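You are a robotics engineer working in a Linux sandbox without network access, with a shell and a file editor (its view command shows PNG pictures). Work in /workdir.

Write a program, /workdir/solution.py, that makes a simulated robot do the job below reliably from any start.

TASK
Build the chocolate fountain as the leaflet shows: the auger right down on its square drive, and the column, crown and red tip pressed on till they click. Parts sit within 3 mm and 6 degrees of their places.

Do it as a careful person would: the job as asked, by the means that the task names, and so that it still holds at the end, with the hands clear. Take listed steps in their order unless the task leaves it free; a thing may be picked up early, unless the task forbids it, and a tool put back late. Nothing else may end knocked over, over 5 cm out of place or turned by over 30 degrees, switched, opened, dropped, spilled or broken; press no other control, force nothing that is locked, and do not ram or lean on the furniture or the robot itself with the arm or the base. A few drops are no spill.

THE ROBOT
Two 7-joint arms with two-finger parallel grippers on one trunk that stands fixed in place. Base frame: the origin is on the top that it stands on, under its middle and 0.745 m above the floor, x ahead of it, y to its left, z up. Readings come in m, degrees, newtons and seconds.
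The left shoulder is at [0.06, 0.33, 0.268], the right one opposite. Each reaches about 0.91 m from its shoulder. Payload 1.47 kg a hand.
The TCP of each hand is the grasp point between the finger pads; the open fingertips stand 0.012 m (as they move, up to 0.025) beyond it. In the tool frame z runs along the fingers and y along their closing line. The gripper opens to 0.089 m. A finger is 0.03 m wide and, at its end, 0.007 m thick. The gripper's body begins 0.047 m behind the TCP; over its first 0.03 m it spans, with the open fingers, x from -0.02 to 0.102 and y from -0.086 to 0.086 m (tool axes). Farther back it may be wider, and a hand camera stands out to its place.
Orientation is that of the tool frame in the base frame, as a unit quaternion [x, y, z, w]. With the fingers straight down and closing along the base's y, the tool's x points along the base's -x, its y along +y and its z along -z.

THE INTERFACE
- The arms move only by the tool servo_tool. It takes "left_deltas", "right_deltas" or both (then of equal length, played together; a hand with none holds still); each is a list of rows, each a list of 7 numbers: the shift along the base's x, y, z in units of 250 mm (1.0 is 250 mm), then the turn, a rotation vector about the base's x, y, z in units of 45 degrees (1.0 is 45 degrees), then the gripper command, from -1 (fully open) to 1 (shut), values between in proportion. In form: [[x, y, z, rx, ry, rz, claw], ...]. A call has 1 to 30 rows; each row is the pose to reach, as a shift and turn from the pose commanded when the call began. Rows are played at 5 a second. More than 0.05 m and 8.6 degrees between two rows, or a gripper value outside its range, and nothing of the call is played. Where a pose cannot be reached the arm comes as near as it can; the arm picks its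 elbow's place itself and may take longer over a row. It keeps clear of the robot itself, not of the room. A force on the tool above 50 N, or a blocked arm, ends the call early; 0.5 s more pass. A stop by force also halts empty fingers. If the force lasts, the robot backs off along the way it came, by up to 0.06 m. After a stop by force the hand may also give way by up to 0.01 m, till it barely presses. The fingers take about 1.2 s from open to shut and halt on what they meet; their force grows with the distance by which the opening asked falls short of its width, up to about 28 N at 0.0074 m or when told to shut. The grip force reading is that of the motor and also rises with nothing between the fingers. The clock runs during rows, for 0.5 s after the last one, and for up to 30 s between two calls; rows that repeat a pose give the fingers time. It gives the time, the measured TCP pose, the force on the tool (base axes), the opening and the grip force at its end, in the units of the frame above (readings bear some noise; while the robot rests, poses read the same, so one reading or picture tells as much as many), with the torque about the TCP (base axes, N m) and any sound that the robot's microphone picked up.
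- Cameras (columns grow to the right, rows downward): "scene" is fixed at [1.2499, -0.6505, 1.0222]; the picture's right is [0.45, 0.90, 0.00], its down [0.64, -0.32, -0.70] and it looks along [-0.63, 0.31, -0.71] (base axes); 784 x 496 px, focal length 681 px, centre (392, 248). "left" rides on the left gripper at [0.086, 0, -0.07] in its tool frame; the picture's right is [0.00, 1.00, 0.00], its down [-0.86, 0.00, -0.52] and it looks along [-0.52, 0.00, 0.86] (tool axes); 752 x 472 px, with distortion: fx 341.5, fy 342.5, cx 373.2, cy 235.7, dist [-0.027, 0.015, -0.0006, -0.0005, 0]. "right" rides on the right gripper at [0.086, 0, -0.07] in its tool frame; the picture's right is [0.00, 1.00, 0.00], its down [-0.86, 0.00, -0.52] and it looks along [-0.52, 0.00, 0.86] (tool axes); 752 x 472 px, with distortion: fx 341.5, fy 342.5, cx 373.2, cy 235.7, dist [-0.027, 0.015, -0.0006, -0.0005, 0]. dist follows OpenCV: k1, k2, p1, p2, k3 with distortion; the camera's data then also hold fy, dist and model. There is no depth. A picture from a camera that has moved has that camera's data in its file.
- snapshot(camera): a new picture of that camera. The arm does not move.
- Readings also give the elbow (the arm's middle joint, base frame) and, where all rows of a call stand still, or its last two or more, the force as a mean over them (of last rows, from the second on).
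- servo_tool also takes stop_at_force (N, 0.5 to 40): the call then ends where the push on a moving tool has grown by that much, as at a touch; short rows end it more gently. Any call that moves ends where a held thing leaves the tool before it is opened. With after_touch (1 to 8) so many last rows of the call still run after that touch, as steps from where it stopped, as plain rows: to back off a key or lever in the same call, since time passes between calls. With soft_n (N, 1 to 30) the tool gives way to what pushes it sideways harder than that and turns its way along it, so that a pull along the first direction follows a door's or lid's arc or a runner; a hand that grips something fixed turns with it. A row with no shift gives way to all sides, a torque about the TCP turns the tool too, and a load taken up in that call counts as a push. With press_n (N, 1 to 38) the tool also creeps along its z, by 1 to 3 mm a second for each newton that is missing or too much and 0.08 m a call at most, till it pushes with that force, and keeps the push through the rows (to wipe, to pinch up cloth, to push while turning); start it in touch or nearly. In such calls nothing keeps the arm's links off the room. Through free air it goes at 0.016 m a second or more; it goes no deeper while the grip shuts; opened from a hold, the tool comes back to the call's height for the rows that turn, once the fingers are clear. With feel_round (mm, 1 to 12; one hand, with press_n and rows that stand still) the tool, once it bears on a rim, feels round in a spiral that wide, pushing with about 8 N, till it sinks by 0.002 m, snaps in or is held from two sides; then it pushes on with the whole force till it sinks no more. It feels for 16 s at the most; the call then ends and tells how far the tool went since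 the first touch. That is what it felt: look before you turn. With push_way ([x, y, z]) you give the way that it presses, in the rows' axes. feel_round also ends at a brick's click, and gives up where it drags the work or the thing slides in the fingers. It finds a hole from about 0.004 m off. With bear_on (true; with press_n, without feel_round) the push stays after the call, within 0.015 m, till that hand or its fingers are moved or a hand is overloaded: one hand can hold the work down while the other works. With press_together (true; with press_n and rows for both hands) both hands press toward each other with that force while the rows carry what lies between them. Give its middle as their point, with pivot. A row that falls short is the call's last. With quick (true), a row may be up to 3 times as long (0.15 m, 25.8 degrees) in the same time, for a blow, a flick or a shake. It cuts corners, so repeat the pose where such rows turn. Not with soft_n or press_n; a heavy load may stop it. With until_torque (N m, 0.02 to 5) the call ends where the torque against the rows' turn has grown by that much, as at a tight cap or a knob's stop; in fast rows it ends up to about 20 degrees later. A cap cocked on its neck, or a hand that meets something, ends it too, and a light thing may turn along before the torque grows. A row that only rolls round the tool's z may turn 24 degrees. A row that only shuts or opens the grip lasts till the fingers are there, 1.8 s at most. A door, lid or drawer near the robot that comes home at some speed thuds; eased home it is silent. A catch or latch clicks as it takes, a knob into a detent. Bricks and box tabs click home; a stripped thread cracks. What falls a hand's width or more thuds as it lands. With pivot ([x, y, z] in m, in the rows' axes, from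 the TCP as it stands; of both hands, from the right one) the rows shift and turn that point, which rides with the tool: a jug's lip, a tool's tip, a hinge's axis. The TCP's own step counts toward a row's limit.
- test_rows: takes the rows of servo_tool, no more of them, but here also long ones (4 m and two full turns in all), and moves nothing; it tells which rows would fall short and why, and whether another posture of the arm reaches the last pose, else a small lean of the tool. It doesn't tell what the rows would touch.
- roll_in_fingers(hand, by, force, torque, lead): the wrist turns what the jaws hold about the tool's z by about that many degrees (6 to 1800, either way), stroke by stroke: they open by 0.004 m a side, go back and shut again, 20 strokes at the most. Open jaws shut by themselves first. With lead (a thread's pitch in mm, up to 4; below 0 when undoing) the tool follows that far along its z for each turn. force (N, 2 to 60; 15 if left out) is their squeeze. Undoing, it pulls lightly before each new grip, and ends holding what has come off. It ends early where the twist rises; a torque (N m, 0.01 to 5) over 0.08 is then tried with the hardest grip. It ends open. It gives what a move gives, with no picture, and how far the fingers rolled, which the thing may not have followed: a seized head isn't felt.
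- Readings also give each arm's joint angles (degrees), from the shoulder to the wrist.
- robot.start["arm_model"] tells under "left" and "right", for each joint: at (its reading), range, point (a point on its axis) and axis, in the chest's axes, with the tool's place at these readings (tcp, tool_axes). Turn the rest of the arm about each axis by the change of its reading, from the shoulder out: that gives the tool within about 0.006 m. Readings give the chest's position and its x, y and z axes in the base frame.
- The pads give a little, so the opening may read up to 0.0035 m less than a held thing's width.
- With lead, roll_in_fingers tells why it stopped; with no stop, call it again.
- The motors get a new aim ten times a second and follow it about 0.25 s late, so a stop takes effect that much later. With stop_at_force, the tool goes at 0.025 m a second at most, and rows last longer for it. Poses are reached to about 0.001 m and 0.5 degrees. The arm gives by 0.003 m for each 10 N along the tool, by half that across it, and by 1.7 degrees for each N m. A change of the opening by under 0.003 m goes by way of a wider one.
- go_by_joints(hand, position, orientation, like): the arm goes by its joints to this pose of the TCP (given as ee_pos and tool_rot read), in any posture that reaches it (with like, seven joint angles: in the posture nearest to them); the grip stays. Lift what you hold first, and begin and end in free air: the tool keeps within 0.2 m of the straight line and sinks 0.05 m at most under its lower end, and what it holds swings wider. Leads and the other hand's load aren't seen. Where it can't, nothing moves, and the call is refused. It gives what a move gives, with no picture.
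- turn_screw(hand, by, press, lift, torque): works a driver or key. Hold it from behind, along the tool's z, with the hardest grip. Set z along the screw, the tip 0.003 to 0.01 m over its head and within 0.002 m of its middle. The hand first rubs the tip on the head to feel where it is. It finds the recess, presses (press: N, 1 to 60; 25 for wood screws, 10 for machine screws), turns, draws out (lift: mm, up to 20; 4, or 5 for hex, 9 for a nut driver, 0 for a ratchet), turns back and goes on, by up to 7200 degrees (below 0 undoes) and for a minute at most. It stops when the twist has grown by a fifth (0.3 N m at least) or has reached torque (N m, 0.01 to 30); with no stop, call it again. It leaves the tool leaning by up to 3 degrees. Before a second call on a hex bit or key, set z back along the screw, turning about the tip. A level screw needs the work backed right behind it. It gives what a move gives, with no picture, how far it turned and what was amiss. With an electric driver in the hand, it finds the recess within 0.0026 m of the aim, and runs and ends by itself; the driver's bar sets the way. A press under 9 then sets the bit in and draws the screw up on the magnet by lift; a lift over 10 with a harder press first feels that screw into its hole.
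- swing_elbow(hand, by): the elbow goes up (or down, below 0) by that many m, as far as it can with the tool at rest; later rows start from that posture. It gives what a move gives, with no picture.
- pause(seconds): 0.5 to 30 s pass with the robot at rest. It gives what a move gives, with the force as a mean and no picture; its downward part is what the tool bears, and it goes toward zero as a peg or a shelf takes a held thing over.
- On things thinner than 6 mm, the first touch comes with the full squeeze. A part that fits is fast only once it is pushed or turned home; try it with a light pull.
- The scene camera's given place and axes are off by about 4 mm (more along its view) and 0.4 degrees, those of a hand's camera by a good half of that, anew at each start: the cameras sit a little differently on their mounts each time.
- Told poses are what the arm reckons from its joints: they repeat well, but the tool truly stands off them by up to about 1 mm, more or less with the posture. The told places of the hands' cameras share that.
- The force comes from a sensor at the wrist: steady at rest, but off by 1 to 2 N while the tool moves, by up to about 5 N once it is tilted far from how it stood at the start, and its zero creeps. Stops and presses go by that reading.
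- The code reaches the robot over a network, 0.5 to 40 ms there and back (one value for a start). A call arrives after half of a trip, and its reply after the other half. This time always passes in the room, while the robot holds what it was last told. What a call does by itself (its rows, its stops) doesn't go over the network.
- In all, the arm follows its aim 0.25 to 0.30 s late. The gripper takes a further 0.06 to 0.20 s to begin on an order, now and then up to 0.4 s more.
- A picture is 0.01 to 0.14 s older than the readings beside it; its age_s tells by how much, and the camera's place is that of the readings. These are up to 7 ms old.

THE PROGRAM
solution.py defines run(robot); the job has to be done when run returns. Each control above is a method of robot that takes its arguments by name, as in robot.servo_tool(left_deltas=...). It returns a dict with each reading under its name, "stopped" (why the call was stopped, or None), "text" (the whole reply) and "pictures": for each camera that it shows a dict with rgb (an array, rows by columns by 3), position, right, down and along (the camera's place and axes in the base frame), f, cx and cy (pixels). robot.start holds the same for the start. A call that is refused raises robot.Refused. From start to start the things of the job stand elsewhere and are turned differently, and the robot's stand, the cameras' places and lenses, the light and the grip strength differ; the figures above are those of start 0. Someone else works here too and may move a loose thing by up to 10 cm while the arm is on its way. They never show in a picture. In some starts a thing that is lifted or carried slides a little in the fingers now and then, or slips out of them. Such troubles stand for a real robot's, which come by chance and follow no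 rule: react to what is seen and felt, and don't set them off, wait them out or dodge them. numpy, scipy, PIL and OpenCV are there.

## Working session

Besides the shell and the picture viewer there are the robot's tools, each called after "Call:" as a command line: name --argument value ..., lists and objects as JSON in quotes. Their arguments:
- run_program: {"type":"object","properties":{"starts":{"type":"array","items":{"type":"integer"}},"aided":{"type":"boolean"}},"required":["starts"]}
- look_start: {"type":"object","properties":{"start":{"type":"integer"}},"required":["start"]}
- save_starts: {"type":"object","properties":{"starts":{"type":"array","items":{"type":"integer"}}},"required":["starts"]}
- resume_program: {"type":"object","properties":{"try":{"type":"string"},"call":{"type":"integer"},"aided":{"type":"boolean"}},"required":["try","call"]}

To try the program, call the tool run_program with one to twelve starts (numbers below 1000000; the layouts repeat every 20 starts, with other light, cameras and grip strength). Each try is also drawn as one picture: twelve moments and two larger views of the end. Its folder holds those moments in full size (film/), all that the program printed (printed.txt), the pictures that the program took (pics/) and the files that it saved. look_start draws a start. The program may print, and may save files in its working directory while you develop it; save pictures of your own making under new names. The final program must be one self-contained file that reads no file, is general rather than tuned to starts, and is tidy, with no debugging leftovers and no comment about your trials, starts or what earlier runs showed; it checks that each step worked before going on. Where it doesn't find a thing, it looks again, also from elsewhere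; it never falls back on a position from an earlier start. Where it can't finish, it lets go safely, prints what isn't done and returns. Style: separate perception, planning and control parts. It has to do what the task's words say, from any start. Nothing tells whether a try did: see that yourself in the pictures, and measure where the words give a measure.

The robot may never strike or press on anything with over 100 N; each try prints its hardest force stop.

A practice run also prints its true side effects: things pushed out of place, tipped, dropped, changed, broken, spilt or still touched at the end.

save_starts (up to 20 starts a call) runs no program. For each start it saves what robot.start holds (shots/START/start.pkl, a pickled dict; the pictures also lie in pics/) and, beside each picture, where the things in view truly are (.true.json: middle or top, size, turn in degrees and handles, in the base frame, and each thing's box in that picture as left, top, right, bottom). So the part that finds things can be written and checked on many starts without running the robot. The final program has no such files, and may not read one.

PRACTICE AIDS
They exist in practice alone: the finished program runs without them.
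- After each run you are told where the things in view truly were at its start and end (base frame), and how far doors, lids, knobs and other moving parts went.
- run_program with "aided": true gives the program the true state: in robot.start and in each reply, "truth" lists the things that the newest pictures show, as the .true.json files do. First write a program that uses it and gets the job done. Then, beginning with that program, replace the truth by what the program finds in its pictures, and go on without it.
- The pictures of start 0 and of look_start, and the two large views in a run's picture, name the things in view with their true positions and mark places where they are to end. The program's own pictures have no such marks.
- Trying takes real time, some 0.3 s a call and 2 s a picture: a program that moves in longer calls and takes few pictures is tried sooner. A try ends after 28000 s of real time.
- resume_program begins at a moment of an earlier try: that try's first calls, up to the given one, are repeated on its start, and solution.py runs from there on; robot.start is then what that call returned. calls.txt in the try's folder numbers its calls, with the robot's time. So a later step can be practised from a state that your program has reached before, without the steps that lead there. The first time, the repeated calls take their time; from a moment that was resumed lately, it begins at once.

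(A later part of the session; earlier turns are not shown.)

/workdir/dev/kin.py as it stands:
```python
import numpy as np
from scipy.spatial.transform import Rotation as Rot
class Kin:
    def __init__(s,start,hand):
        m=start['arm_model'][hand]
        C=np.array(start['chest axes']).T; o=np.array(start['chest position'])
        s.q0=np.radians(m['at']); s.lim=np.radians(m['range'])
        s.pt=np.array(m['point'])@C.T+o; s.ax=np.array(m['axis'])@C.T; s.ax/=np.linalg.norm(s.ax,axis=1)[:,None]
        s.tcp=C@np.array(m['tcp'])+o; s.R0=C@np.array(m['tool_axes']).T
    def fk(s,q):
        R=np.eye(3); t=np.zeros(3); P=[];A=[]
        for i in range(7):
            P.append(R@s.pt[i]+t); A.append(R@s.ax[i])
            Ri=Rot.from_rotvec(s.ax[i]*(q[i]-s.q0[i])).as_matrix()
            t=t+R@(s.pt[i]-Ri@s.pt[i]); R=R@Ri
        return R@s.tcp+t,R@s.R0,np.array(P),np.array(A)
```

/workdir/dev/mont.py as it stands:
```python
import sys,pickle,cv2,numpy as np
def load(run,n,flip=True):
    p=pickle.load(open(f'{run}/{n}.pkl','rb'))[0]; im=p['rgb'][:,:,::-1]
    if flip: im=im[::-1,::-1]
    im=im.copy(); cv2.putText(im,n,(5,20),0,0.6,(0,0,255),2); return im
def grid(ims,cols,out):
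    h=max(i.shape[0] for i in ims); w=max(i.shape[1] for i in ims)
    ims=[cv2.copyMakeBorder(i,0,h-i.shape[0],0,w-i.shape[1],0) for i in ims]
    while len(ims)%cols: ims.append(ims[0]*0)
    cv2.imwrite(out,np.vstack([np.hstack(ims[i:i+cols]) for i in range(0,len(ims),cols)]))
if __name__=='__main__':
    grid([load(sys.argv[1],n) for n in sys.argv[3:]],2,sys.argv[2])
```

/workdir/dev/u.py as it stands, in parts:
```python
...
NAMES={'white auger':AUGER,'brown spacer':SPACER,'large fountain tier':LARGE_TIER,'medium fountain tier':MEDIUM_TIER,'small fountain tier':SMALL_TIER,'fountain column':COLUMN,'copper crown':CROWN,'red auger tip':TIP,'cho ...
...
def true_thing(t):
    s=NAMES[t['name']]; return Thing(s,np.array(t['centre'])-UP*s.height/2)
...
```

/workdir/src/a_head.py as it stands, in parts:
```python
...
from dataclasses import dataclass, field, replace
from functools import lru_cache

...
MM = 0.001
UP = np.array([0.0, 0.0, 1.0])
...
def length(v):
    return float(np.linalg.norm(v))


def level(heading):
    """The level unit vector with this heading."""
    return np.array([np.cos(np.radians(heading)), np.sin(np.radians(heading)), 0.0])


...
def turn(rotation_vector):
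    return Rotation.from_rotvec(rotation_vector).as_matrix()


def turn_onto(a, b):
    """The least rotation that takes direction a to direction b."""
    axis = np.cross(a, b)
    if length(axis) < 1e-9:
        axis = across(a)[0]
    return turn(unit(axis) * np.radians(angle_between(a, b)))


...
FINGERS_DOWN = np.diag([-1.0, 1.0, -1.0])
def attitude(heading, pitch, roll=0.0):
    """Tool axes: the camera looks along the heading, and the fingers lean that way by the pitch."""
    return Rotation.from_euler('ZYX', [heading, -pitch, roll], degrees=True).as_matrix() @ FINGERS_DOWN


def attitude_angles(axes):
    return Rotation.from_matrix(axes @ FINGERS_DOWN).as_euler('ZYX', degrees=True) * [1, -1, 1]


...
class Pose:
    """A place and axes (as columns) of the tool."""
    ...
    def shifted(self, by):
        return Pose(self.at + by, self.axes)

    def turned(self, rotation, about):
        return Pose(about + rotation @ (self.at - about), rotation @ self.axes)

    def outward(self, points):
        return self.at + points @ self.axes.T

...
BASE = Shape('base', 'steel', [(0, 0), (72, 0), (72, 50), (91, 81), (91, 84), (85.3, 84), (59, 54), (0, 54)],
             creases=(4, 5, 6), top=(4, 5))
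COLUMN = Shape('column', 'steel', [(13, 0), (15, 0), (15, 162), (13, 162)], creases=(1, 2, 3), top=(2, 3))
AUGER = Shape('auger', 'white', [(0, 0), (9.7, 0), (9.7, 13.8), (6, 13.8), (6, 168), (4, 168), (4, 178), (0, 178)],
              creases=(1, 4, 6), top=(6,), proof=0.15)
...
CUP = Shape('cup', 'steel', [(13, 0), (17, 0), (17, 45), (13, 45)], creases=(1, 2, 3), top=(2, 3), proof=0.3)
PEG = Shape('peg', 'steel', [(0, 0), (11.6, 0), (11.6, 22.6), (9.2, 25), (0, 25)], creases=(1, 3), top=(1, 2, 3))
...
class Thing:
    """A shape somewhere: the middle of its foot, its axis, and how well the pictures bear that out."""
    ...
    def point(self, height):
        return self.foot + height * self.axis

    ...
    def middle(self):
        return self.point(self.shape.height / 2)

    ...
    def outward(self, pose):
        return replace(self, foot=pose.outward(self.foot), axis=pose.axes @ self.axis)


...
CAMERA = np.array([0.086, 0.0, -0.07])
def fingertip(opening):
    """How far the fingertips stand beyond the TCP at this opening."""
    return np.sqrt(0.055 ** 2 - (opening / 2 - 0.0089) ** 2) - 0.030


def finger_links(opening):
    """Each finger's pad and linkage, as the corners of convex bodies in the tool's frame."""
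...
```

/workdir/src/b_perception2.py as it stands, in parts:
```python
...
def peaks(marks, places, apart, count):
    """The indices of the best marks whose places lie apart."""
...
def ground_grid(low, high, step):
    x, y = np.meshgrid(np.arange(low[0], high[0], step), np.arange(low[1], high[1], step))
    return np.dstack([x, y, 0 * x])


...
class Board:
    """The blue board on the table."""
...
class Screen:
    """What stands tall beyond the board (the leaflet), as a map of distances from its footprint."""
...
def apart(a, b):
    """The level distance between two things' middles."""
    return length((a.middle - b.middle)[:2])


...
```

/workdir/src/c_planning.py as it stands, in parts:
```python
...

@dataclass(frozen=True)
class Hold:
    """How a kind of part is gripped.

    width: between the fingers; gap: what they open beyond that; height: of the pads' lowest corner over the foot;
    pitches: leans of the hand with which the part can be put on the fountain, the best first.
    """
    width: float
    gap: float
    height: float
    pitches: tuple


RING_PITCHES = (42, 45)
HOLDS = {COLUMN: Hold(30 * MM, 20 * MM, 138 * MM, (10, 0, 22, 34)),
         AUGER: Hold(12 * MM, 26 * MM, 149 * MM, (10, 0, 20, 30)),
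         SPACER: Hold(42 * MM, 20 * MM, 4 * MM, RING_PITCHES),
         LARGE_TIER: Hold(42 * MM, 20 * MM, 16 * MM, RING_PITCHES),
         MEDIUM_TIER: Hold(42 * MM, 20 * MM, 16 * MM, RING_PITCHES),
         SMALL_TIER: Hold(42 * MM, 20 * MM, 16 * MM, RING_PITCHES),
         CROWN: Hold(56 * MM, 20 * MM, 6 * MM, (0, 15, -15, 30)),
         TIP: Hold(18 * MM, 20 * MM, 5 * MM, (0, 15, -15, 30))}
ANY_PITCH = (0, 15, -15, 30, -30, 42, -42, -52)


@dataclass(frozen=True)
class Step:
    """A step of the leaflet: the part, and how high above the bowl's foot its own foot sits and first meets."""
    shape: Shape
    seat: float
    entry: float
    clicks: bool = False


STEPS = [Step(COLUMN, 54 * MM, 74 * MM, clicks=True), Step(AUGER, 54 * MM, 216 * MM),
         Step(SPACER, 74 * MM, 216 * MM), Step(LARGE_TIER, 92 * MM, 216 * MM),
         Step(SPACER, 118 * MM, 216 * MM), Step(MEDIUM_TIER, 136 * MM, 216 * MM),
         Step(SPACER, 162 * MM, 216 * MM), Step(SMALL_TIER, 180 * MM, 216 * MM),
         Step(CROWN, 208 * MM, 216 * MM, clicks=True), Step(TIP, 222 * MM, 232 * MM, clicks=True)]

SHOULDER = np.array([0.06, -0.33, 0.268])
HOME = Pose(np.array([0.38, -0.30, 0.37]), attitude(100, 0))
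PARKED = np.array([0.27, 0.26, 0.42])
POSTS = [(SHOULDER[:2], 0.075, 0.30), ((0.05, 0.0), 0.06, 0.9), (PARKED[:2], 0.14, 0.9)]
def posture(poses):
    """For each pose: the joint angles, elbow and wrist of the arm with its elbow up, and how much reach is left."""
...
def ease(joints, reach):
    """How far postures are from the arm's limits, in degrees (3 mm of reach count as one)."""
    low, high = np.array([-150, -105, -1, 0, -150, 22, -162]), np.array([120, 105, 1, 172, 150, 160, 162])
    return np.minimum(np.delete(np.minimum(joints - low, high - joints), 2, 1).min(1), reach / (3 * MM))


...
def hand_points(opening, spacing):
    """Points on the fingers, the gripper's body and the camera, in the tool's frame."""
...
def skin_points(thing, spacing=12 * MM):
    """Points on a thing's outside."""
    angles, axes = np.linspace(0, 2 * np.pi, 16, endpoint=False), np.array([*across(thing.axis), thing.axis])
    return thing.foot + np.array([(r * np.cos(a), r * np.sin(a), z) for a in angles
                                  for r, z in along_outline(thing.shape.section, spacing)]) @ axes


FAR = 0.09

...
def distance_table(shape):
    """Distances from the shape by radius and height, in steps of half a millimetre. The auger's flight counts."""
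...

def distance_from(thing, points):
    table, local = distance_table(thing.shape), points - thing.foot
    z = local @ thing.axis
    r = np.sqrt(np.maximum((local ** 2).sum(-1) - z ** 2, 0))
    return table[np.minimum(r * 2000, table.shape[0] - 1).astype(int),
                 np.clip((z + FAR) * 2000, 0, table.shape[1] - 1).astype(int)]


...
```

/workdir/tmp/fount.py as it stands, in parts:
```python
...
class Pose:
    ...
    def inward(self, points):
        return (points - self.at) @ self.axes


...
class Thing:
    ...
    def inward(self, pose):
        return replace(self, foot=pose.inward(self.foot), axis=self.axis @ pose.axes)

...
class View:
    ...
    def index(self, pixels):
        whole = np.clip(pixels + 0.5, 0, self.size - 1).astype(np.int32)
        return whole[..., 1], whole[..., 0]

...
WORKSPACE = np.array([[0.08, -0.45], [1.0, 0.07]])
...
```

```bash
cd /workdir && python3 - <<'E'
p='src/c_planning.py'; s=open(p).read()
s=s[:s.index('@dataclass(frozen=True)\nclass World')]+'''@dataclass(frozen=True)
class World:
    """What is known of the table: the bowl, how many steps are done, and what else stands about."""
    board: Board = Board((0, 0), 0, (0, 0))
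    screen: Screen = Screen(np.zeros((2, 2), bool), np.zeros(2), 1.0)
    base: Thing = None
    done: int = 0
    loose: tuple = ()
    fixed: tuple = ()

    def seated(self, step):
        return Thing(step.shape, self.base.point(step.seat), self.base.axis)

    @cached_property
    def fountain(self):
        return [self.base, *map(self.seated, STEPS[:self.done])] if self.base else []

    @property
    def things(self):
        return [*self.fountain, *self.loose, *self.fixed]

    def without(self, thing):
        return replace(self, loose=tuple(other for other in self.loose if other is not thing))

    def with_loose(self, thing):
        return replace(self, loose=(*self.loose, thing))

    def above_ground(self, points):
        beyond, over = self.board.beyond(points)[0], points[..., 2] - Board.HEIGHT
        return np.minimum(np.where(beyond > 0, np.hypot(beyond, np.maximum(over, 0)), over), points[..., 2])

    def distance(self, points, things):
        """From each point to the nearest of these things, the leaflet and the robot's own parts, up to FAR."""
        nearest = np.maximum(self.screen.beyond(points), points[..., 2] - Screen.HEIGHT)
        for centre, radius, height in POSTS:
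            beside = np.linalg.norm(points[..., :2] - centre, axis=-1) - radius
            nearest = np.minimum(nearest, np.maximum(beside, points[..., 2] - height))
        return np.minimum(nearest, distance_from(things, points))

    def arm_room(self, poses, roll=None):
        """For each pose: the ease of the arm's posture, and the arm's least distance from all things.

        Given the last joint's present angle, the poses count as a way that the arm goes in one piece.
        """
        joints, elbow, wrist, reach = posture(poses)
        if roll is not None:
            joints[:, 6] = np.unwrap(np.r_[roll, joints[:, 6]], period=360)[1:]
        neck, top = (np.array([pose.at - back * pose.axes[:, 2] for pose in poses]) for back in (0.15, 0.26))
        centres = np.concatenate([np.linspace(a, b, n, axis=1) for a, b, n in
                                  ((neck, top, 5), (top, wrist, 3), (wrist, elbow, 12))], 1)
        radii = np.r_[np.full(5, 0.045), np.full(3, 0.055), np.linspace(0.06, 0.07, 12)]
        room = np.minimum(self.distance(centres, self.things), self.above_ground(centres)) - radii
        return ease(joints, reach), room.min(1)


def carried(points, poses):
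    return np.array([pose.outward(points) for pose in poses])


def subdivide(poses, step, angle):
    """The poses, with more put between them so that no step or turn is greater than this."""
    fine = [poses[0]]
    for a, b in zip(poses, poses[1:]):
        swing = Rotation.from_matrix(b.axes @ a.axes.T).as_rotvec()
        count = int(max(length(b.at - a.at) / step, np.degrees(length(swing)) / angle) - 1e-6) + 1
        fine += [Pose(a.at + (b.at - a.at) * k / count, turn(swing * k / count) @ a.axes) for k in range(1, count + 1)]
    return fine


@dataclass(frozen=True)
class Approach:
    """A pose at a thing, the pose from which the hand goes straight there, the opening, and their merit."""
    pose: Pose
    hover: Pose
    opening: float
    merit: float


def approach(world, pose, hover, opening, close_by):
    """Judges the way from hover to pose; None if there is no room. It may pass the things close_by narrowly."""
    poses = subdivide([hover, pose], 0.02, 8)
    comfort, room = world.arm_room(poses)
    if comfort.min() < 0 or room.min() < 8 * MM:
        return None
    points = carried(hand_points(round(opening, 3), 9 * MM), poses)
    clear = world.distance(points, [thing for thing in world.things if thing not in close_by])
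    narrow = min(distance_from(close_by, points).min(), world.above_ground(points).min())
    if clear.min() < 4 * MM or clear[0].min() < 10 * MM or narrow < 1.4 * MM:
        return None
    merit = min(clear.min() / 0.02, 1) + 0.6 * min(comfort.min() / 25, 1) + 0.4 * min(room.min() / 0.025, 1)
    return Approach(pose, hover, opening, merit)


def grip_pose(thing, heading, pitch):
    """The tool's pose for gripping the thing; heading and pitch count as if the thing stood upright."""
    hold, axes, side = HOLDS[thing.shape], attitude(heading, pitch), 1 if pitch >= 0 else -1
    corner = UP * hold.height - side * level(heading) * 15 * MM * max(1 - abs(pitch) / 50, 0.16)
    upright = Pose(thing.foot + corner - axes @ [side * 15 * MM, 0, fingertip(hold.width)], axes)
    return upright.turned(turn_onto(UP, thing.axis), thing.foot)


HEADINGS = np.arange(0, 360, 15)


def grips(world, thing, pitches):
    """The ways to grip a loose thing with these pitches, the best first."""
    hold, found = HOLDS[thing.shape], []
    for rank, pitch in enumerate(pitches):
        poses = [grip_pose(thing, heading, pitch) for heading in HEADINGS]
        for pose, comfort in zip(poses, world.arm_room(poses)[0]):
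            for cost, gap, way in ((0, hold.gap, UP), (0.2, hold.gap / 2, UP), (0.3, hold.gap, -pose.axes[:, 2])):
                grip = comfort >= 0 and approach(world, pose, pose.shifted(0.06 * way), hold.width + gap, [thing])
                if grip:
                    found.append(replace(grip, merit=grip.merit - cost - 0.12 * rank))
                    break
        if any(grip.merit > 1.7 for grip in found):
            break
    return sorted(found, key=lambda grip: -grip.merit)


def bring(held, goal, axes):
    """The tool's pose, as near these axes as may be, that brings a held thing (in the tool's frame) to the goal."""
    axes = turn_onto(axes @ held.axis, goal.axis) @ axes
    return Pose(goal.foot - axes @ held.foot, axes)


def placings(world, held, goal, rise, headings=HEADINGS, close_by=()):
    """The ways to lower a held thing to the goal from this much higher and to let go there, the best first."""
    pitch, hold = np.degrees(np.arctan2(-held.axis[0], -held.axis[2])), HOLDS[held.shape]
    poses = [bring(held, goal, attitude(heading, pitch)) for heading in headings]
    found = [approach(world, pose, pose.shifted(rise * UP), hold.width + 12 * MM, close_by)
             for pose, comfort in zip(poses, world.arm_room(poses)[0]) if comfort >= 0]
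    return sorted(filter(None, found), key=lambda way: -way.merit)


def release_height(world, held):
    """How high above the bowl's foot the held part is let go: at its seat, unless the fingers can't go so low."""
    step = STEPS[world.done]
    if step.shape is not AUGER:
        return step.seat
    pads = np.vstack(finger_links(HOLDS[AUGER].width)[:2])
    return max(step.seat, step.entry + 3 * MM - ((pads - held.foot) @ held.axis).min())


def fittings(world, held, headings=HEADINGS):
    """The ways to put the held part on the fountain, from just above all that stands there."""
    top = max(thing.foot[2] + thing.shape.height for thing in world.fountain)
    goal = Thing(held.shape, world.base.point(release_height(world, held)), world.base.axis)
    return placings(world, held, goal, top + 14 * MM - goal.foot[2], headings, world.fountain[1:])


def world_at(world, thing):
    """The world as it will be when this loose part's turn comes, at the latest."""
    turn_of = {step.shape: number for number, step in enumerate(STEPS)}
    later = [other for other in world.loose if turn_of[other.shape] > turn_of[thing.shape]]
    return replace(world, done=max(turn_of[thing.shape], world.done), loose=(thing, *later))


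def next_pick(world):
    """The loose part to take next, the grips for it, and whether it is only to be moved to a better place.

    A part is moved where no grip allows putting it on, or where the column will bar the way to it.
    """
    if world.done == 0:
        for thing in world.loose:
            if thing.shape not in (COLUMN, AUGER) and not grips(world_at(world, thing), thing, ANY_PITCH + RING_PITCHES):
                options = grips(world, thing, ANY_PITCH)
                if options:
                    return thing, options, True
    shape = STEPS[world.done].shape
    for pitches, moved in ((HOLDS[shape].pitches, False), (ANY_PITCH, True)):
        offers = [(thing, grips(world, thing, pitches), moved) for thing in world.loose if thing.shape is shape]
        if any(options for _, options, _ in offers):
            return max((offer for offer in offers if offer[1]), key=lambda offer: offer[1][0].merit)
    return None, [], False


def free_spots(world, held, near):
    """Ways to stand the held part on the board where it can be gripped well when its turn comes, the best first."""
    shape, places = held.shape, ground_grid(*WORKSPACE, 0.025).reshape(-1, 3) + UP * Board.HEIGHT
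    places = places[world.board.beyond(places)[0] < -shape.foot_radius - 0.012]
    gap = np.min([np.linalg.norm((places - thing.middle)[:, :2], axis=1) - thing.shape.radius
                  for thing in world.things], 0) - shape.radius
    marks = np.where(gap > 0.012, gap.clip(0, 0.05) - 0.04 * np.linalg.norm(places - near, axis=1), -np.inf)
    found = []
    for k in peaks(marks, places, 0.03, 40):
        thing = Thing(shape, places[k])
        ways = placings(world, held, thing, 0.04)
        again = ways and grips(world_at(world, thing), thing, HOLDS[shape].pitches)
        if again:
            found += [replace(way, merit=way.merit + again[0].merit) for way in ways[:3]]
            if found[-len(ways[:3])].merit > 3.5:
                break
    return sorted(found, key=lambda way: -way.merit)


def glide(stances):
    """Poses along (x, y, z, heading, pitch, roll) waypoints, no more than 0.02 m and 7 degrees apart."""
    fine = [stances[0]]
    for a, b in zip(stances, stances[1:]):
        count = int(np.ceil(max(length(b[:3] - a[:3]) / 0.02, length(b[3:] - a[3:]) / 7) - 0.02))
        fine += list(np.linspace(a, b, count + 1)[1:])
    fine = np.array(fine)
    axes = Rotation.from_euler('ZYX', fine[:, 3:] * [1, -1, 1], degrees=True).as_matrix() @ FINGERS_DOWN
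    return [Pose(stance[:3], frame) for stance, frame in zip(fine, axes)]


def passable(world, poses, roll, points):
    """Whether the arm can go along the poses with these points well clear; near the ends less room will do."""
    comfort, room = world.arm_room(poses, roll)
    if comfort.min() < min(comfort[0], comfort[-1], 0) - 3 or comfort[-1] < -3:
        return False
    swept = carried(points, poses)
    clear = np.minimum(world.distance(swept, world.things), world.above_ground(swept)).min(1)
    gone = np.r_[0, np.cumsum(np.linalg.norm(np.diff(swept, axis=0), axis=2).max(1))]
    for margin, values in ((20 * MM, clear), (12 * MM, room)):
        near_ends = np.minimum(values[0] + 0.1 * (gone - 0.06).clip(0), values[-1] + 0.1 * (gone[-1] - gone - 0.06).clip(0))
        if (values < np.minimum(margin, near_ends - 3 * MM)).any():
            return False
    return True


def route(world, start, goal, roll, points):
    """The legs of the shortest clear way to the goal: up, across (turning either way round) and down; or None."""
    a, b = (np.r_[pose.at, attitude_angles(pose.axes)] for pose in (start, goal))
    swing, low = (b[3] - a[3] + 180) % 360 - 180, max(a[2], b[2])
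    options = []
    for turning in (swing, swing - np.copysign(360, swing)):
        b = np.r_[b[:3], a[3] + turning, b[4:]]
        for z in np.arange(low, max(low, 0.42) + 0.04, 0.04):
            up, down = (np.r_[end[:2], z, end[3:]] for end in (a, b))
            options += [[a, up, down, b], [a, (up + b) / 2 + np.r_[0, 0, z - b[2], 0, 0, 0] / 2, b]]
            for place in TURNING_PLACES:
                first, second = (np.r_[place, z, end[3:]] for end in (a, b))
                options += [[a, up, (first + second) / 2, down, b], [a, up, first, second, down, b],
                            [a, first, second, b]]

    def effort(stances):
        steps = np.diff(stances, axis=0)
        return np.maximum(np.linalg.norm(steps[:, :3], axis=1) / 0.02, np.linalg.norm(steps[:, 3:], axis=1) / 7).sum()

    for stances in sorted(options, key=lambda stances: effort(stances) + 2 * len(stances)):
        if passable(world, glide(stances), roll, points):
            return [glide([p, q]) for p, q in zip(stances, stances[1:]) if length(p - q) > 1e-4]
    return None


def camera_at(place, heading, pitch):
    axes = attitude(heading, pitch)
    return Pose(np.array(place) - axes @ CAMERA, axes)


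ROUNDS_OF_LOOKS = [
    [camera_at((0.64, -0.13, 0.40), 180, -12), camera_at((0.72, -0.42, 0.38), 100, -8),
     camera_at((0.50, -0.43, 0.33), 90, 22), camera_at((0.26, -0.36, 0.40), 70, 0),
     camera_at((0.36, -0.12, 0.40), 100, -28)],
    [camera_at((0.30, -0.16, 0.36), 200, -20), camera_at((0.42, -0.14, 0.36), 270, -10),
     camera_at((0.68, -0.14, 0.36), 270, -10), camera_at((0.62, -0.30, 0.38), 45, 5),
     camera_at((0.42, -0.34, 0.38), 150, -15)]]
'''
s=s.replace('''def distance_from(thing, points):
    table, local = distance_table(thing.shape), points - thing.foot
    z = local @ thing.axis
    r = np.sqrt(np.maximum((local ** 2).sum(-1) - z ** 2, 0))
    return table[np.minimum(r * 2000, table.shape[0] - 1).astype(int),
                 np.clip((z + FAR) * 2000, 0, table.shape[1] - 1).astype(int)]
''','''def distance_from(things, points):
    """From each point to the nearest of the things, up to FAR."""
    nearest, box = np.full(points.shape[:-1], FAR), (points.reshape(-1, 3).min(0), points.reshape(-1, 3).max(0))
    for thing in things:
        if length(thing.middle - thing.middle.clip(*box)) < np.hypot(thing.shape.radius, thing.shape.height / 2) + FAR:
            table, local = distance_table(thing.shape), points - thing.foot
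            z = local @ thing.axis
            r = np.sqrt(np.maximum(np.einsum('...i,...i', local, local) - z ** 2, 0))
            nearest = np.minimum(nearest, table[np.minimum(r * 2000 + 0.5, table.shape[0] - 1).astype(int),
                                                np.clip((z + FAR) * 2000 + 0.5, 0, table.shape[1] - 1).astype(int)])
    return nearest
''').replace("FAR = 0.09","FAR = 0.10")
s=s.replace("HOME = Pose(np.array([0.38, -0.30, 0.37]), attitude(100, 0))\n","HOME = Pose(np.array([0.33, -0.36, 0.38]), attitude(100, 0))\nTURNING_PLACES = [(0.36, -0.36), (0.36, -0.15), (0.62, -0.40)]\n")
open(p,'w').write(s)
p='src/a_head.py'; s=open(p).read()
s=s.replace("from functools import lru_cache","from functools import cached_property, lru_cache")
open(p,'w').write(s)
E
cat >> dev/u.py <<'E'
def layout(n):
    T={}
    for f in glob.glob(f'/workdir/shots/{n}/pics/*.true.json'):
        for t in json.load(open(f))['things']: T[(t['name'],round(t['centre'][0],2),round(t['centre'][1],2))]=t
    T=list(T.values()); b=true_thing([t for t in T if t['name']=='chocolate fountain base'][0]); c=b.foot[:2]+[0,0.06]
    B=Board(c,0,(0.62,0.31)); lf=([t for t in T if 'leaflet' in t['name']] or [dict(centre=[0.6,0.12,0],yaw=0)])[0]
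    low=np.array([0,-0.55]); P=ground_grid(low,(1.15,0.2),0.002); L=(P[...,:2]-lf['centre'][:2])@np.array([level(lf['yaw'])[:2],level(lf['yaw']+90)[:2]]).T
    S=Screen((abs(L[...,0])<0.22)&(L[...,1]>-0.1),low,0.002); loose=[]
    for t in T:
        if t['name'] in NAMES and NAMES[t['name']] is not BASE:
            s=NAMES[t['name']]; m=np.array(t['centre']); ax=UP.copy()
            if t['tilt']>2: ax=B.beyond(m)[1]*np.sin(np.radians(t['tilt']))+UP*np.cos(np.radians(t['tilt']))
            th=Thing(s,m-ax*s.height/2,ax)
            if t['tilt']>2: th=Thing(s,th.foot*[1,1,0]+UP*s.foot_radius*np.sin(np.radians(t['tilt'])),ax)
            loose.append(th)
    return World(B,S,b,0,tuple(loose),(Thing(CUP,np.r_[c+[.23,.11],.01]),Thing(PEG,np.r_[c+[-.2,-.11],.01])))
E
cat > tmp/p1.py <<'E'
import sys; sys.path.insert(0,'dev')
from u import *
from kin import Kin
st=pickle.load(open('shots/0/start.pkl','rb')); K=Kin(st,'right'); rng=np.random.default_rng(0)
P=[Pose(np.array([rng.uniform(.2,.7),rng.uniform(-.4,0),rng.uniform(0.03,.35)]),attitude(rng.uniform(0,360),rng.uniform(-45,45),rng.uniform(-20,20))) for _ in range(300)]
J,E,W,R=posture(P); ok=ease(J,R)>0; err=[]
for p,j,o in zip(P,J,ok):
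    if o: a,A,_,_=K.fk(np.radians(j)); err.append((length(a-p.at)*1e3,np.degrees(Rotation.from_matrix(A@p.axes.T).magnitude())))
print(ok.mean(),np.percentile(err,[50,90,100],axis=0))
for L in ROUNDS_OF_LOOKS+[[HOME]]:
    J,E,W,R=posture(L); print(np.c_[np.round(J),ease(J,R),[p.at for p in L]])
E
OMP_NUM_THREADS=1 python3 tmp/p1.py
```

```text
0.7233333333333334 [[0.41 0.01]
 [0.45 0.06]
 [5.84 4.38]]
[[ 23.     4.     0.   101.    -5.    64.    25.    41.83   0.57  -0.13   0.31]
 [  2.    38.     0.    52.    -8.    89.    82.     3.32   0.71  -0.35   0.3 ]
 [-10.    -6.    -0.   113.    22.    77.    74.    55.38   0.5   -0.32   0.3 ]
 [ 12.   -48.    -0.   139.     0.    90.   122.    19.66   0.29  -0.28   0.33]
 [ 54.    -3.    -0.   110.   -20.    94.   136.    26.13   0.35  -0.08   0.3 ]]
[[ 44.   -70.    -0.   163.    -9.    68.    33.    -3.33   0.25  -0.18   0.26]
 [ 12.   -21.    -0.   131.    11.    68.   -81.    41.08   0.42  -0.21   0.28]
 [  7.    32.     0.    67.    10.    81.   -84.    11.72   0.68  -0.21   0.28]
 [  7.    30.     0.    62.     3.    84.   142.     8.54   0.68  -0.24   0.32]
 [ 11.   -45.    -0.   148.   -11.    67.    44.    24.46   0.36  -0.31   0.29]]
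[[ -6.   -39.    -0.   125.    -0.    93.    74.    31.89   0.33  -0.36   0.38]]
```

```bash
cd /workdir && sed -i 's/camera_at((0.30, -0.16, 0.36), 200, -20)/camera_at((0.36, -0.16, 0.39), 200, -20)/; s/camera_at((0.72, -0.42, 0.38), 100, -8)/camera_at((0.70, -0.42, 0.38), 100, -8)/' src/c_planning.py && cat > tmp/p2.py <<'E'
import sys; sys.path.insert(0,'dev')
from u import *
def sim(n):
    w=layout(n); pose=ROUNDS_OF_LOOKS[0][-1]; out=[]; t0=time.time(); rows=0
    def go(w,opts,pts):
        nonlocal pose,rows
        for k,o in enumerate(opts[:8]):
            r=route(w,pose,o.hover,posture([pose])[0][0,6],pts)
            if r is not None: rows+=sum(len(l)-1 for l in r); pose=o.hover; return o,k
        return None,None
    for it in range(16):
        if w.done==10: break
        th,opts,moved=next_pick(w)
        if th is None: out.append('NOPICK %s'%STEPS[w.done].shape.name); break
        g,k=go(w,opts,hand_points(round(opts[0].opening,3),0.02))
        if g is None: out.append('NOROUTE to %s'%th.shape.name); break
        held=th.inward(g.pose); w=w.without(th); a=attitude_angles(g.pose.axes)
        s='%s%s h%d p%d m%.1f'%(th.shape.name[:3],'*'*k,a[0],a[1],g.merit)
        pts=np.vstack([hand_points(HOLDS[th.shape].width,0.02),skin_points(held)])
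        if moved: ways=free_spots(w,held,th.foot)
        else: ways=fittings(w,held,a[0]+np.arange(4)*90 if th.shape is AUGER else HEADINGS)
        if not ways: out.append(s+' NOPLACE'); break
        p,k=go(w,ways,pts)
        if p is None: out.append(s+' NOROUTE'); break
        if moved: nt=held.outward(p.pose); w=w.with_loose(nt); s+=' ->(%d,%d)'%tuple(nt.foot[:2]*1e3)
        else: w=replace(w,done=w.done+1); s+=' >%d'%attitude_angles(p.pose.axes)[0]
        out.append(s+'*'*k+(' m%.1f'%p.merit if p.merit<1.7 else ''))
    print(n,'OK' if w.done==10 else 'FAIL','%.0fs'%(time.time()-t0),rows,' | '.join(out),flush=True)
for n in eval(sys.argv[1]): sim(n)
E
export OMP_NUM_THREADS=1; python3 -c "import sys; sys.path.insert(0,'dev'); import u"; (timeout 500 python3 tmp/p2.py "range(0,20,2)" > tmp/o0 2>&1 & sleep 1; timeout 500 python3 tmp/p2.py "range(1,20,2)" > tmp/o1 2>&1; wait); cat tmp/o0 tmp/o1
```

```text
0 OK 5s 407 col h180 p10 m1.7 >59 | aug h60 p29 m1.5 >59 | spa h-144 p24 m1.7 >74 | lar h-165 p41 m2.0 >74 | spa h180 p42 m2.0 >74 | med h119 p41 m1.8 >74 | spa h74 p42 m1.5 >74 | sma h-149 p42 m1.7 >60 | cro h119 p0 m1.8 >59 | red h75 p0 m1.9 >59
2 OK 28s 782 spa h45 p41 m0.8 ->(430,-224) | red h-165 p0 m1.7 ->(380,-124) | col h59 p10 m2.0 >59 | aug h45 p30 m0.8 >-45 | spa h89 p41 m2.0 >74 | lar h180 p42 m1.5 >74 | spa h-149 p42 m2.0 >74 | med h119 p0 m1.7 ->(480,-124) | med h-14 p41 m1.6 >74 | spa h-30 p42 m1.7 >74 | sma h135 p41 m2.0 >60 | cro h146 p0 m1.7 >75 | red h-165 p14 m1.9 >44
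4 OK 7s 557 col h-165 p34 m1.5 >59 | aug h60 p29 m1.5 >59 | spa h180 p42 m2.0 >74 | lar h-165 p41 m1.8 >74 | spa h-146 p23 m1.5 >74 | med h105 p42 m1.3 >74 | spa h-30 p14 m1.4 ->(755,-199) | spa h74 p42 m1.8 >74 | sma h-60 p41 m1.7 >60 | cro h150 p0 m1.8 >59 | red h59 p0 m1.9 >59
6 FAIL 5s 387 col h-165 p9 m1.9 >59 | aug h60 p29 m1.5 >59 | spa h150 p42 m1.5 >74 | lar h-165 p41 m1.9 >74 | spa h-45 p42 m1.3 >74 | med h0 p31 m0.5 >74 | NOPICK spacer
8 OK 6s 506 col h-165 p9 m1.5 >59 | aug h60 p29 m1.5 >59 | spa h-149 p42 m2.0 >74 | lar h-30 p42 m1.8 >74 | spa h74 p42 m1.5 >74 | med h119 p41 m1.3 >74 | spa h-90 p27 m1.3 >74 | sma h142 p35 m1.9 >59 | cro h59 p0 m1.9 >59 | red h75 p0 m2.0 >59
10 OK 6s 564 col h-165 p34 m1.6 >59 | aug h60 p29 m1.5 >59 | spa h-165 p41 m2.0 >74 | lar h-165 p41 m2.0 >74 | spa h-30 p42 m1.1 >74 | med h-30 p42 m1.6 >74 | spa h-130 p32 m0.6 >74 | sma h180 p42 m2.0 >60 | cro h150 p0 m1.8 >59 | red h-120 p0 m2.0 >59
12 OK 6s 433 col h59 p10 m2.0 >59 | aug h60 p29 m1.5 >59 | spa h-167 p23 m1.7 >74 | lar h-135 p41 m2.0 >74 | spa h-137 p29 m1.3 >74 | med h135 p41 m1.5 >74 | spa h65 p25 m1.0 >74 | sma h135 p41 m2.0 >60 | cro h150 p0 m1.9 >59 | red h59 p0 m1.8 >59
14 OK 6s 476 col h-149 p34 m1.6 >59 | aug h60 p29 m1.5 >59 | spa h-90 p41 m2.0 >74 | lar h-165 p41 m2.0 >74 | spa h-120 p41 m2.0 >74 | med h74 p42 m1.2 >74 | spa h60 p41 m2.0 >74 | sma h149 p52 m2.0 >60 | cro h45 p0 m2.0 >59 | red h-120 p0 m1.8 >59
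16 OK 7s 452 col h180 p34 m1.6 >59 | aug h60 p29 m1.5 >59 | spa h101 p13 m1.4 >74 | lar h-30 p42 m2.0 >74 | spa h-75 p42 m1.9 >74 | med h119 p41 m1.2 >74 | spa h105 p42 m0.7 >74 | sma h180 p42 m2.0 >60 | cro h119 p0 m2.0 >59 | red h89 p0 m1.9 >59
18 OK 10s 691 col h180 p34 m1.6 >75 | aug h45 p30 m1.4 >-45 | spa h-120 p41 m1.5 >74 | lar h-165 p41 m1.8 >74 | spa h165 p41 m2.0 >74 | med h119 p0 m2.0 ->(405,-124) | med h-60 p41 m2.0 >74 | spa h-45 p14 m1.2 ->(430,-124) | spa h-45 p42 m2.0 >74 | sma h150 p42 m2.0 >60 | cro h135 p0 m2.0 >59 | red h165 p0 m1.7 >59
1 OK 21s 738 cro h180 p0 m1.6 ->(380,-74) | col h135 p10 m2.0 >59 | aug h0 p29 m1.1 >90 | spa h180 p42 m2.0 >74 | lar h-45 p42 m1.5 >74 | spa h-165 p41 m2.0 >74 | med h-15 p14 m1.7 ->(355,-199) | med h-149 p41 m2.0 >75 | spa h60 p41 m2.0 >74 | sma h129 p33 m2.0 >60 | cro h180 p14 m1.9 >44 | red h135 p0 m1.2 >59
3 OK 7s 560 col h90 p9 m2.0 >59 | aug h45 p30 m1.4 >-45 | spa h105 p42 m1.9 >74 | lar h-165 p41 m1.9 >74 | spa h45 p41 m1.5 >74 | med h-14 p41 m1.3 >74 | spa h-156 p22 m1.5 >74 | sma h135 p41 m2.0 >60 | cro h150 p14 m1.5 >44 | red h-120 p0 m1.7 >59
5 OK 13s 838 spa h-135 p-52 m0.5 ->(830,-199)** | col h180 p10 m2.0 >59 | aug h0 p29 m1.1 >90 | spa h-153 p36 m2.0 >74 | lar h-14 p41 m1.6 >74 | spa h-45 p42 m1.1 >74 | med h119 p0 m1.8 ->(455,-124) | med h-30 p42 m1.8 >74 | spa h135 p30 m1.0 ->(455,-99) | spa h180 p42 m1.9 >74 | sma h135 p41 m2.0 >60 | cro h25 p22 m1.8 >44 | red h75 p29 m1.1 >60
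7 OK 8s 497 col h-165 p9 m1.9 >59 | aug h60 p29 m1.5 >59 | spa h74 p42 m0.8 >74 | lar h-165 p41 m2.0 >74 | spa h-149 p29 m1.2 ->(230,-249) | spa h-149 p42 m2.0 >74 | med h60 p41 m1.9 >74 | spa h158 p-32 m0.4 ->(755,-224) | spa h74 p42 m1.6 >74 | sma h165 p41 m2.0 >59 | cro h135 p0 m1.9 >59 | red h-120 p0 m1.9 >59
9 OK 21s 702 spa h30 p29 m1.1 ->(430,-224) | red h-165 p0 m1.3 ->(705,-324) | col h105 p10 m2.0 >59 | aug h0 p29 m1.1 >90 | spa h-60 p41 m1.9 >74 | lar h-165 p41 m1.6 >74 | spa h165 p41 m2.0 >74 | med h-14 p41 m1.3 >74 | spa h89 p41 m1.6 >74 | sma h115 p30 m1.7 >59 | cro h75 p14 m1.4 >44 | red h150 p0 m1.7 >59
11 OK 6s 614 col h180 p10 m1.9 >59 | aug h60 p29 m1.5 >59 | spa h-14 p41 m1.7 >74 | lar h-165 p41 m2.0 >74 | spa h-102 p30 m1.4 >74 | med h-30 p42 m1.7 >74 | spa h-60 p41 m2.0 >74 | sma h-141 p32 m2.0 >59 | cro h57 p20 m2.0 >59 | red h-120 p0 m1.9 >59
13 OK 12s 839 spa h30 p29 m0.7 ->(380,-224) | col h75 p10 m2.0 >59 | aug h0 p29 m1.1 >90 | spa h-90 p41 m2.0 >74 | lar h-14 p41 m1.6 >74 | spa h105 p42 m2.0 >74 | med h-15 p14 m1.7 ->(430,-124) | med h-45 p41 m2.0 >75 | spa h165 p0 m1.9 ->(455,-99) | spa h180 p42 m1.9 >74 | sma h166 p34 m2.0 >59 | cro h45 p14 m1.5 >44 | red* h89 p-15 m0.9 >75
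15 OK 10s 701 col h-149 p9 m1.9 >59 | aug h45 p30 m1.4 >-45 | spa h105 p42 m1.6 >74 | lar h-14 p41 m1.7 >74 | spa h-156 p28 m1.5 >74 | med h59 p0 m1.8 ->(380,-124) | med h-165 p41 m2.0 >74 | spa h-14 p41 m0.6 >74 | sma h-167 p25 m1.9 >59 | cro h165 p0 m1.8 >59 | red h-149 p14 m1.6 >45
17 FAIL 6s 352 col h59 p10 m2.0 >59 | aug h0 p29 m1.1 >90 | spa h150 p42 m2.0 >74 | lar h180 p42 m1.6 >74 | spa h-155 p25 m1.7 >74 | med h45 p0 m1.5 ->(430,-124)* | med h89 p41 m1.9 >74 | NOPICK spacer
19 OK 10s 617 col h90 p9 m2.0 >59 | aug h0 p29 m1.1 >90 | spa h150 p42 m2.0 >74 | lar h-165 p41 m1.7 >74 | spa h135 p41 m2.0 >74 | med h-14 p41 m1.3 >74 | spa* h-60 p41 m1.1 >74 | sma h166 p33 m2.0 >59 | cro h160 p-8 m1.6 >75 | red h-104 p14 m1.3 >-104******
```

```bash
cd /workdir && cat > tmp/p3.py <<'E'
import sys; sys.path.insert(0,'dev')
from u import *
print([t for t in json.load(open('shots/0/pics/000_scene.true.json'))['things'] if 'leaf' in t['name']])
for n,xy,done in ((6,(.205,-.003),6),(17,(.845,.001),0),(17,(.845,.001),6),(5,(.885,-.137),0)):
    w=layout(n); th=min(w.loose,key=lambda t:length(t.middle[:2]-xy)); print(n,th.foot,th.axis)
    if done: w=replace(world_at(w,th),done=done)
    for pitch in (0,30,42,-30,-42,-52):
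        s=''
        for h in HEADINGS:
            p=grip_pose(th,h,pitch); ps=subdivide([p.shifted(UP*.06),p],.02,8); c,r=w.arm_room(ps)
            if c.min()<-5: continue
            pts=carried(hand_points(0.052,0.009),ps); o=[t for t in w.things if t is not th]
            s+=' h%d:c%d r%d t%d s%d g%.1f'%(h,c.min(),r.min()*1e3,distance_from(o,pts).min()*1e3,w.distance(pts,[]).min()*1e3,w.above_ground(pts).min()*1e3)
        print('  p',pitch,s[:330])
E
OMP_NUM_THREADS=1 python3 tmp/p3.py
```

```text
[{'name': 'chocolate fountain leaflet', 'centre': [0.51, 0.128, 0.133], 'size': [0.42, 0.193, 0.265], 'yaw': 1.0, 'tilt': 0, 'foot_top_z': [0.0, 0.265], 'box': [471, 84, 697, 333]}]
6 [ 0.2 -0.  -0. ] [0. 0. 1.]
  p 0  h0:c1 r23 t37 s-10 g3.8 h15:c1 r23 t35 s-17 g1.2 h30:c1 r23 t34 s-15 g0.9 h45:c1 r23 t37 s6 g3.1 h90:c1 r23 t55 s35 g5.4 h105:c1 r23 t55 s32 g5.4 h120:c1 r23 t47 s34 g5.4 h135:c1 r23 t39 s35 g3.1 h150:c1 r23 t35 s25 g0.9 h165:c1 r23 t35 s2 g1.2 h180:c1 r23 t37 s4 g3.8 h195:c1 r23 t35 s4 g1.2 h210:c1 r23 t34 s-2 g0.9 h225:c1 r23
  p 30  h0:c10 r-94 t38 s-43 g3.0 h15:c3 r-69 t35 s-49 g1.9 h30:c-4 r-34 t27 s-24 g2.5 h105:c-2 r20 t3 s43 g5.2 h120:c4 r30 t4 s43 g5.2 h135:c12 r30 t25 s34 g5.2 h150:c19 r24 t25 s21 g2.5 h165:c25 r-2 t31 s-2 g1.9 h180:c30 r-36 t37 s-30 g3.0 h195:c35 r-67 t38 s-24 g4.4 h210:c39 r-65 t35 s-26 g5.2 h225:c41 r-42 t36 s-23 g5.2 h240:c43 r-
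  p 42  h0:c19 r-96 t38 s-46 g2.6 h15:c12 r-61 t32 s-52 g1.6 h30:c6 r-24 t21 s-25 g3.0 h90:c-3 r17 t0 s38 g4.9 h105:c8 r16 t0 s49 g4.9 h120:c13 r30 t0 s43 g4.9 h135:c20 r30 t13 s32 g4.9 h150:c28 r30 t18 s18 g3.0 h165:c36 r2 t27 s-6 g1.6 h180:c43 r-36 t37 s-30 g2.6 h195:c48 r-85 t39 s-26 g4.5 h210:c53 r-100 t36 s-28 g5.0 h225:c56 r-77 t
  p -30  h0:c11 r-36 t37 s-2 g3.0 h15:c5 r-67 t38 s-2 g4.4 h30:c0 r-65 t35 s4 g5.2 h105:c0 r-28 t52 s21 g5.2 h120:c6 r-43 t44 s19 g5.2 h135:c12 r-54 t38 s0 g5.2 h150:c18 r-60 t35 s-14 g5.2 h165:c17 r-74 t36 s-16 g4.4 h180:c10 r-94 t38 s-16 g3.0 h195:c3 r-69 t35 s-15 g1.9 h210:c-4 r-34 t27 s-13 g2.5 h285:c-2 r20 t37 s43 g5.2 h300:c4 r30 
  p -42  h0:c6 r-36 t37 s-8 g2.6 h15:c1 r-85 t39 s-14 g4.5 h30:c-3 r-100 t36 s-10 g5.0 h105:c-2 r-52 t53 s5 g5.0 h120:c2 r-67 t45 s17 g5.0 h135:c6 r-83 t39 s-2 g5.0 h150:c9 r-97 t36 s-28 g5.0 h165:c11 r-101 t38 s-29 g4.5 h180:c12 r-96 t38 s-31 g2.6 h195:c11 r-61 t32 s-27 g1.6 h210:c6 r-24 t21 s-25 g3.0 h270:c-3 r17 t17 s38 g5.0 h285:c8 
  p -52  h0:c3 r-36 t37 s-24 g2.5 h15:c0 r-93 t39 s-24 g4.8 h30:c-4 r-134 t39 s-22 g4.8 h105:c-3 r-62 t58 s-7 g4.8 h120:c0 r-86 t50 s11 g4.8 h135:c3 r-107 t43 s-3 g4.8 h150:c5 r-116 t39 s-34 g4.8 h165:c5 r-108 t39 s-40 g4.8 h180:c3 r-100 t39 s-43 g2.5 h195:c1 r-61 t30 s-42 g1.2 h210:c-2 r-24 t17 s-29 g2.4 h285:c-1 r15 t0 s53 g4.8 h300:c
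17 [ 0.84  0.   -0.  ] [0. 0. 1.]
  p 0 
  p 30 
  p 42  h0:c-1 r-67 t10 s-62 g4.9 h45:c-1 r-4 t0 s-28 g4.9
  p -30 
  p -42  h180:c-1 r-67 t12 s-62 g5.0 h225:c-1 r-4 t0 s-28 g5.0
  p -52  h165:c-3 r-123 t27 s-78 g4.8 h180:c-1 r-67 t15 s-62 g4.8 h225:c-1 r10 t0 s-28 g4.8 h240:c-3 r-8 t0 s-18 g4.8
17 [ 0.84  0.   -0.  ] [0. 0. 1.]
  p 0 
  p 30 
  p 42  h0:c-1 r-67 t12 s-62 g4.9 h45:c-1 r20 t2 s-28 g4.9
  p -30 
  p -42  h180:c-1 r-67 t12 s-62 g5.0 h225:c-1 r20 t2 s-28 g5.0
  p -52  h165:c-3 r-123 t27 s-78 g4.8 h180:c-1 r-67 t15 s-62 g4.8 h225:c-1 r22 t0 s-28 g4.8 h240:c-3 r-3 t0 s-18 g4.8
5 [ 0.89 -0.14  0.01] [0. 0. 1.]
  p 0 
  p 30 
  p 42  h0:c-3 r10 t0 s82 g5.0 h30:c0 r30 t5 s100 g5.0 h45:c-3 r15 t8 s100 g5.0 h345:c-1 r-10 t0 s62 g5.0
  p -30 
  p -42  h165:c-1 r-10 t0 s64 g5.0 h180:c-3 r10 t0 s82 g5.0 h210:c0 r30 t6 s100 g5.0 h225:c-3 r15 t14 s100 g5.0
  p -52  h150:c-4 r-20 t0 s32 g4.8 h165:c1 r7 t0 s60 g4.8 h225:c0 r30 t21 s100 g4.8
```

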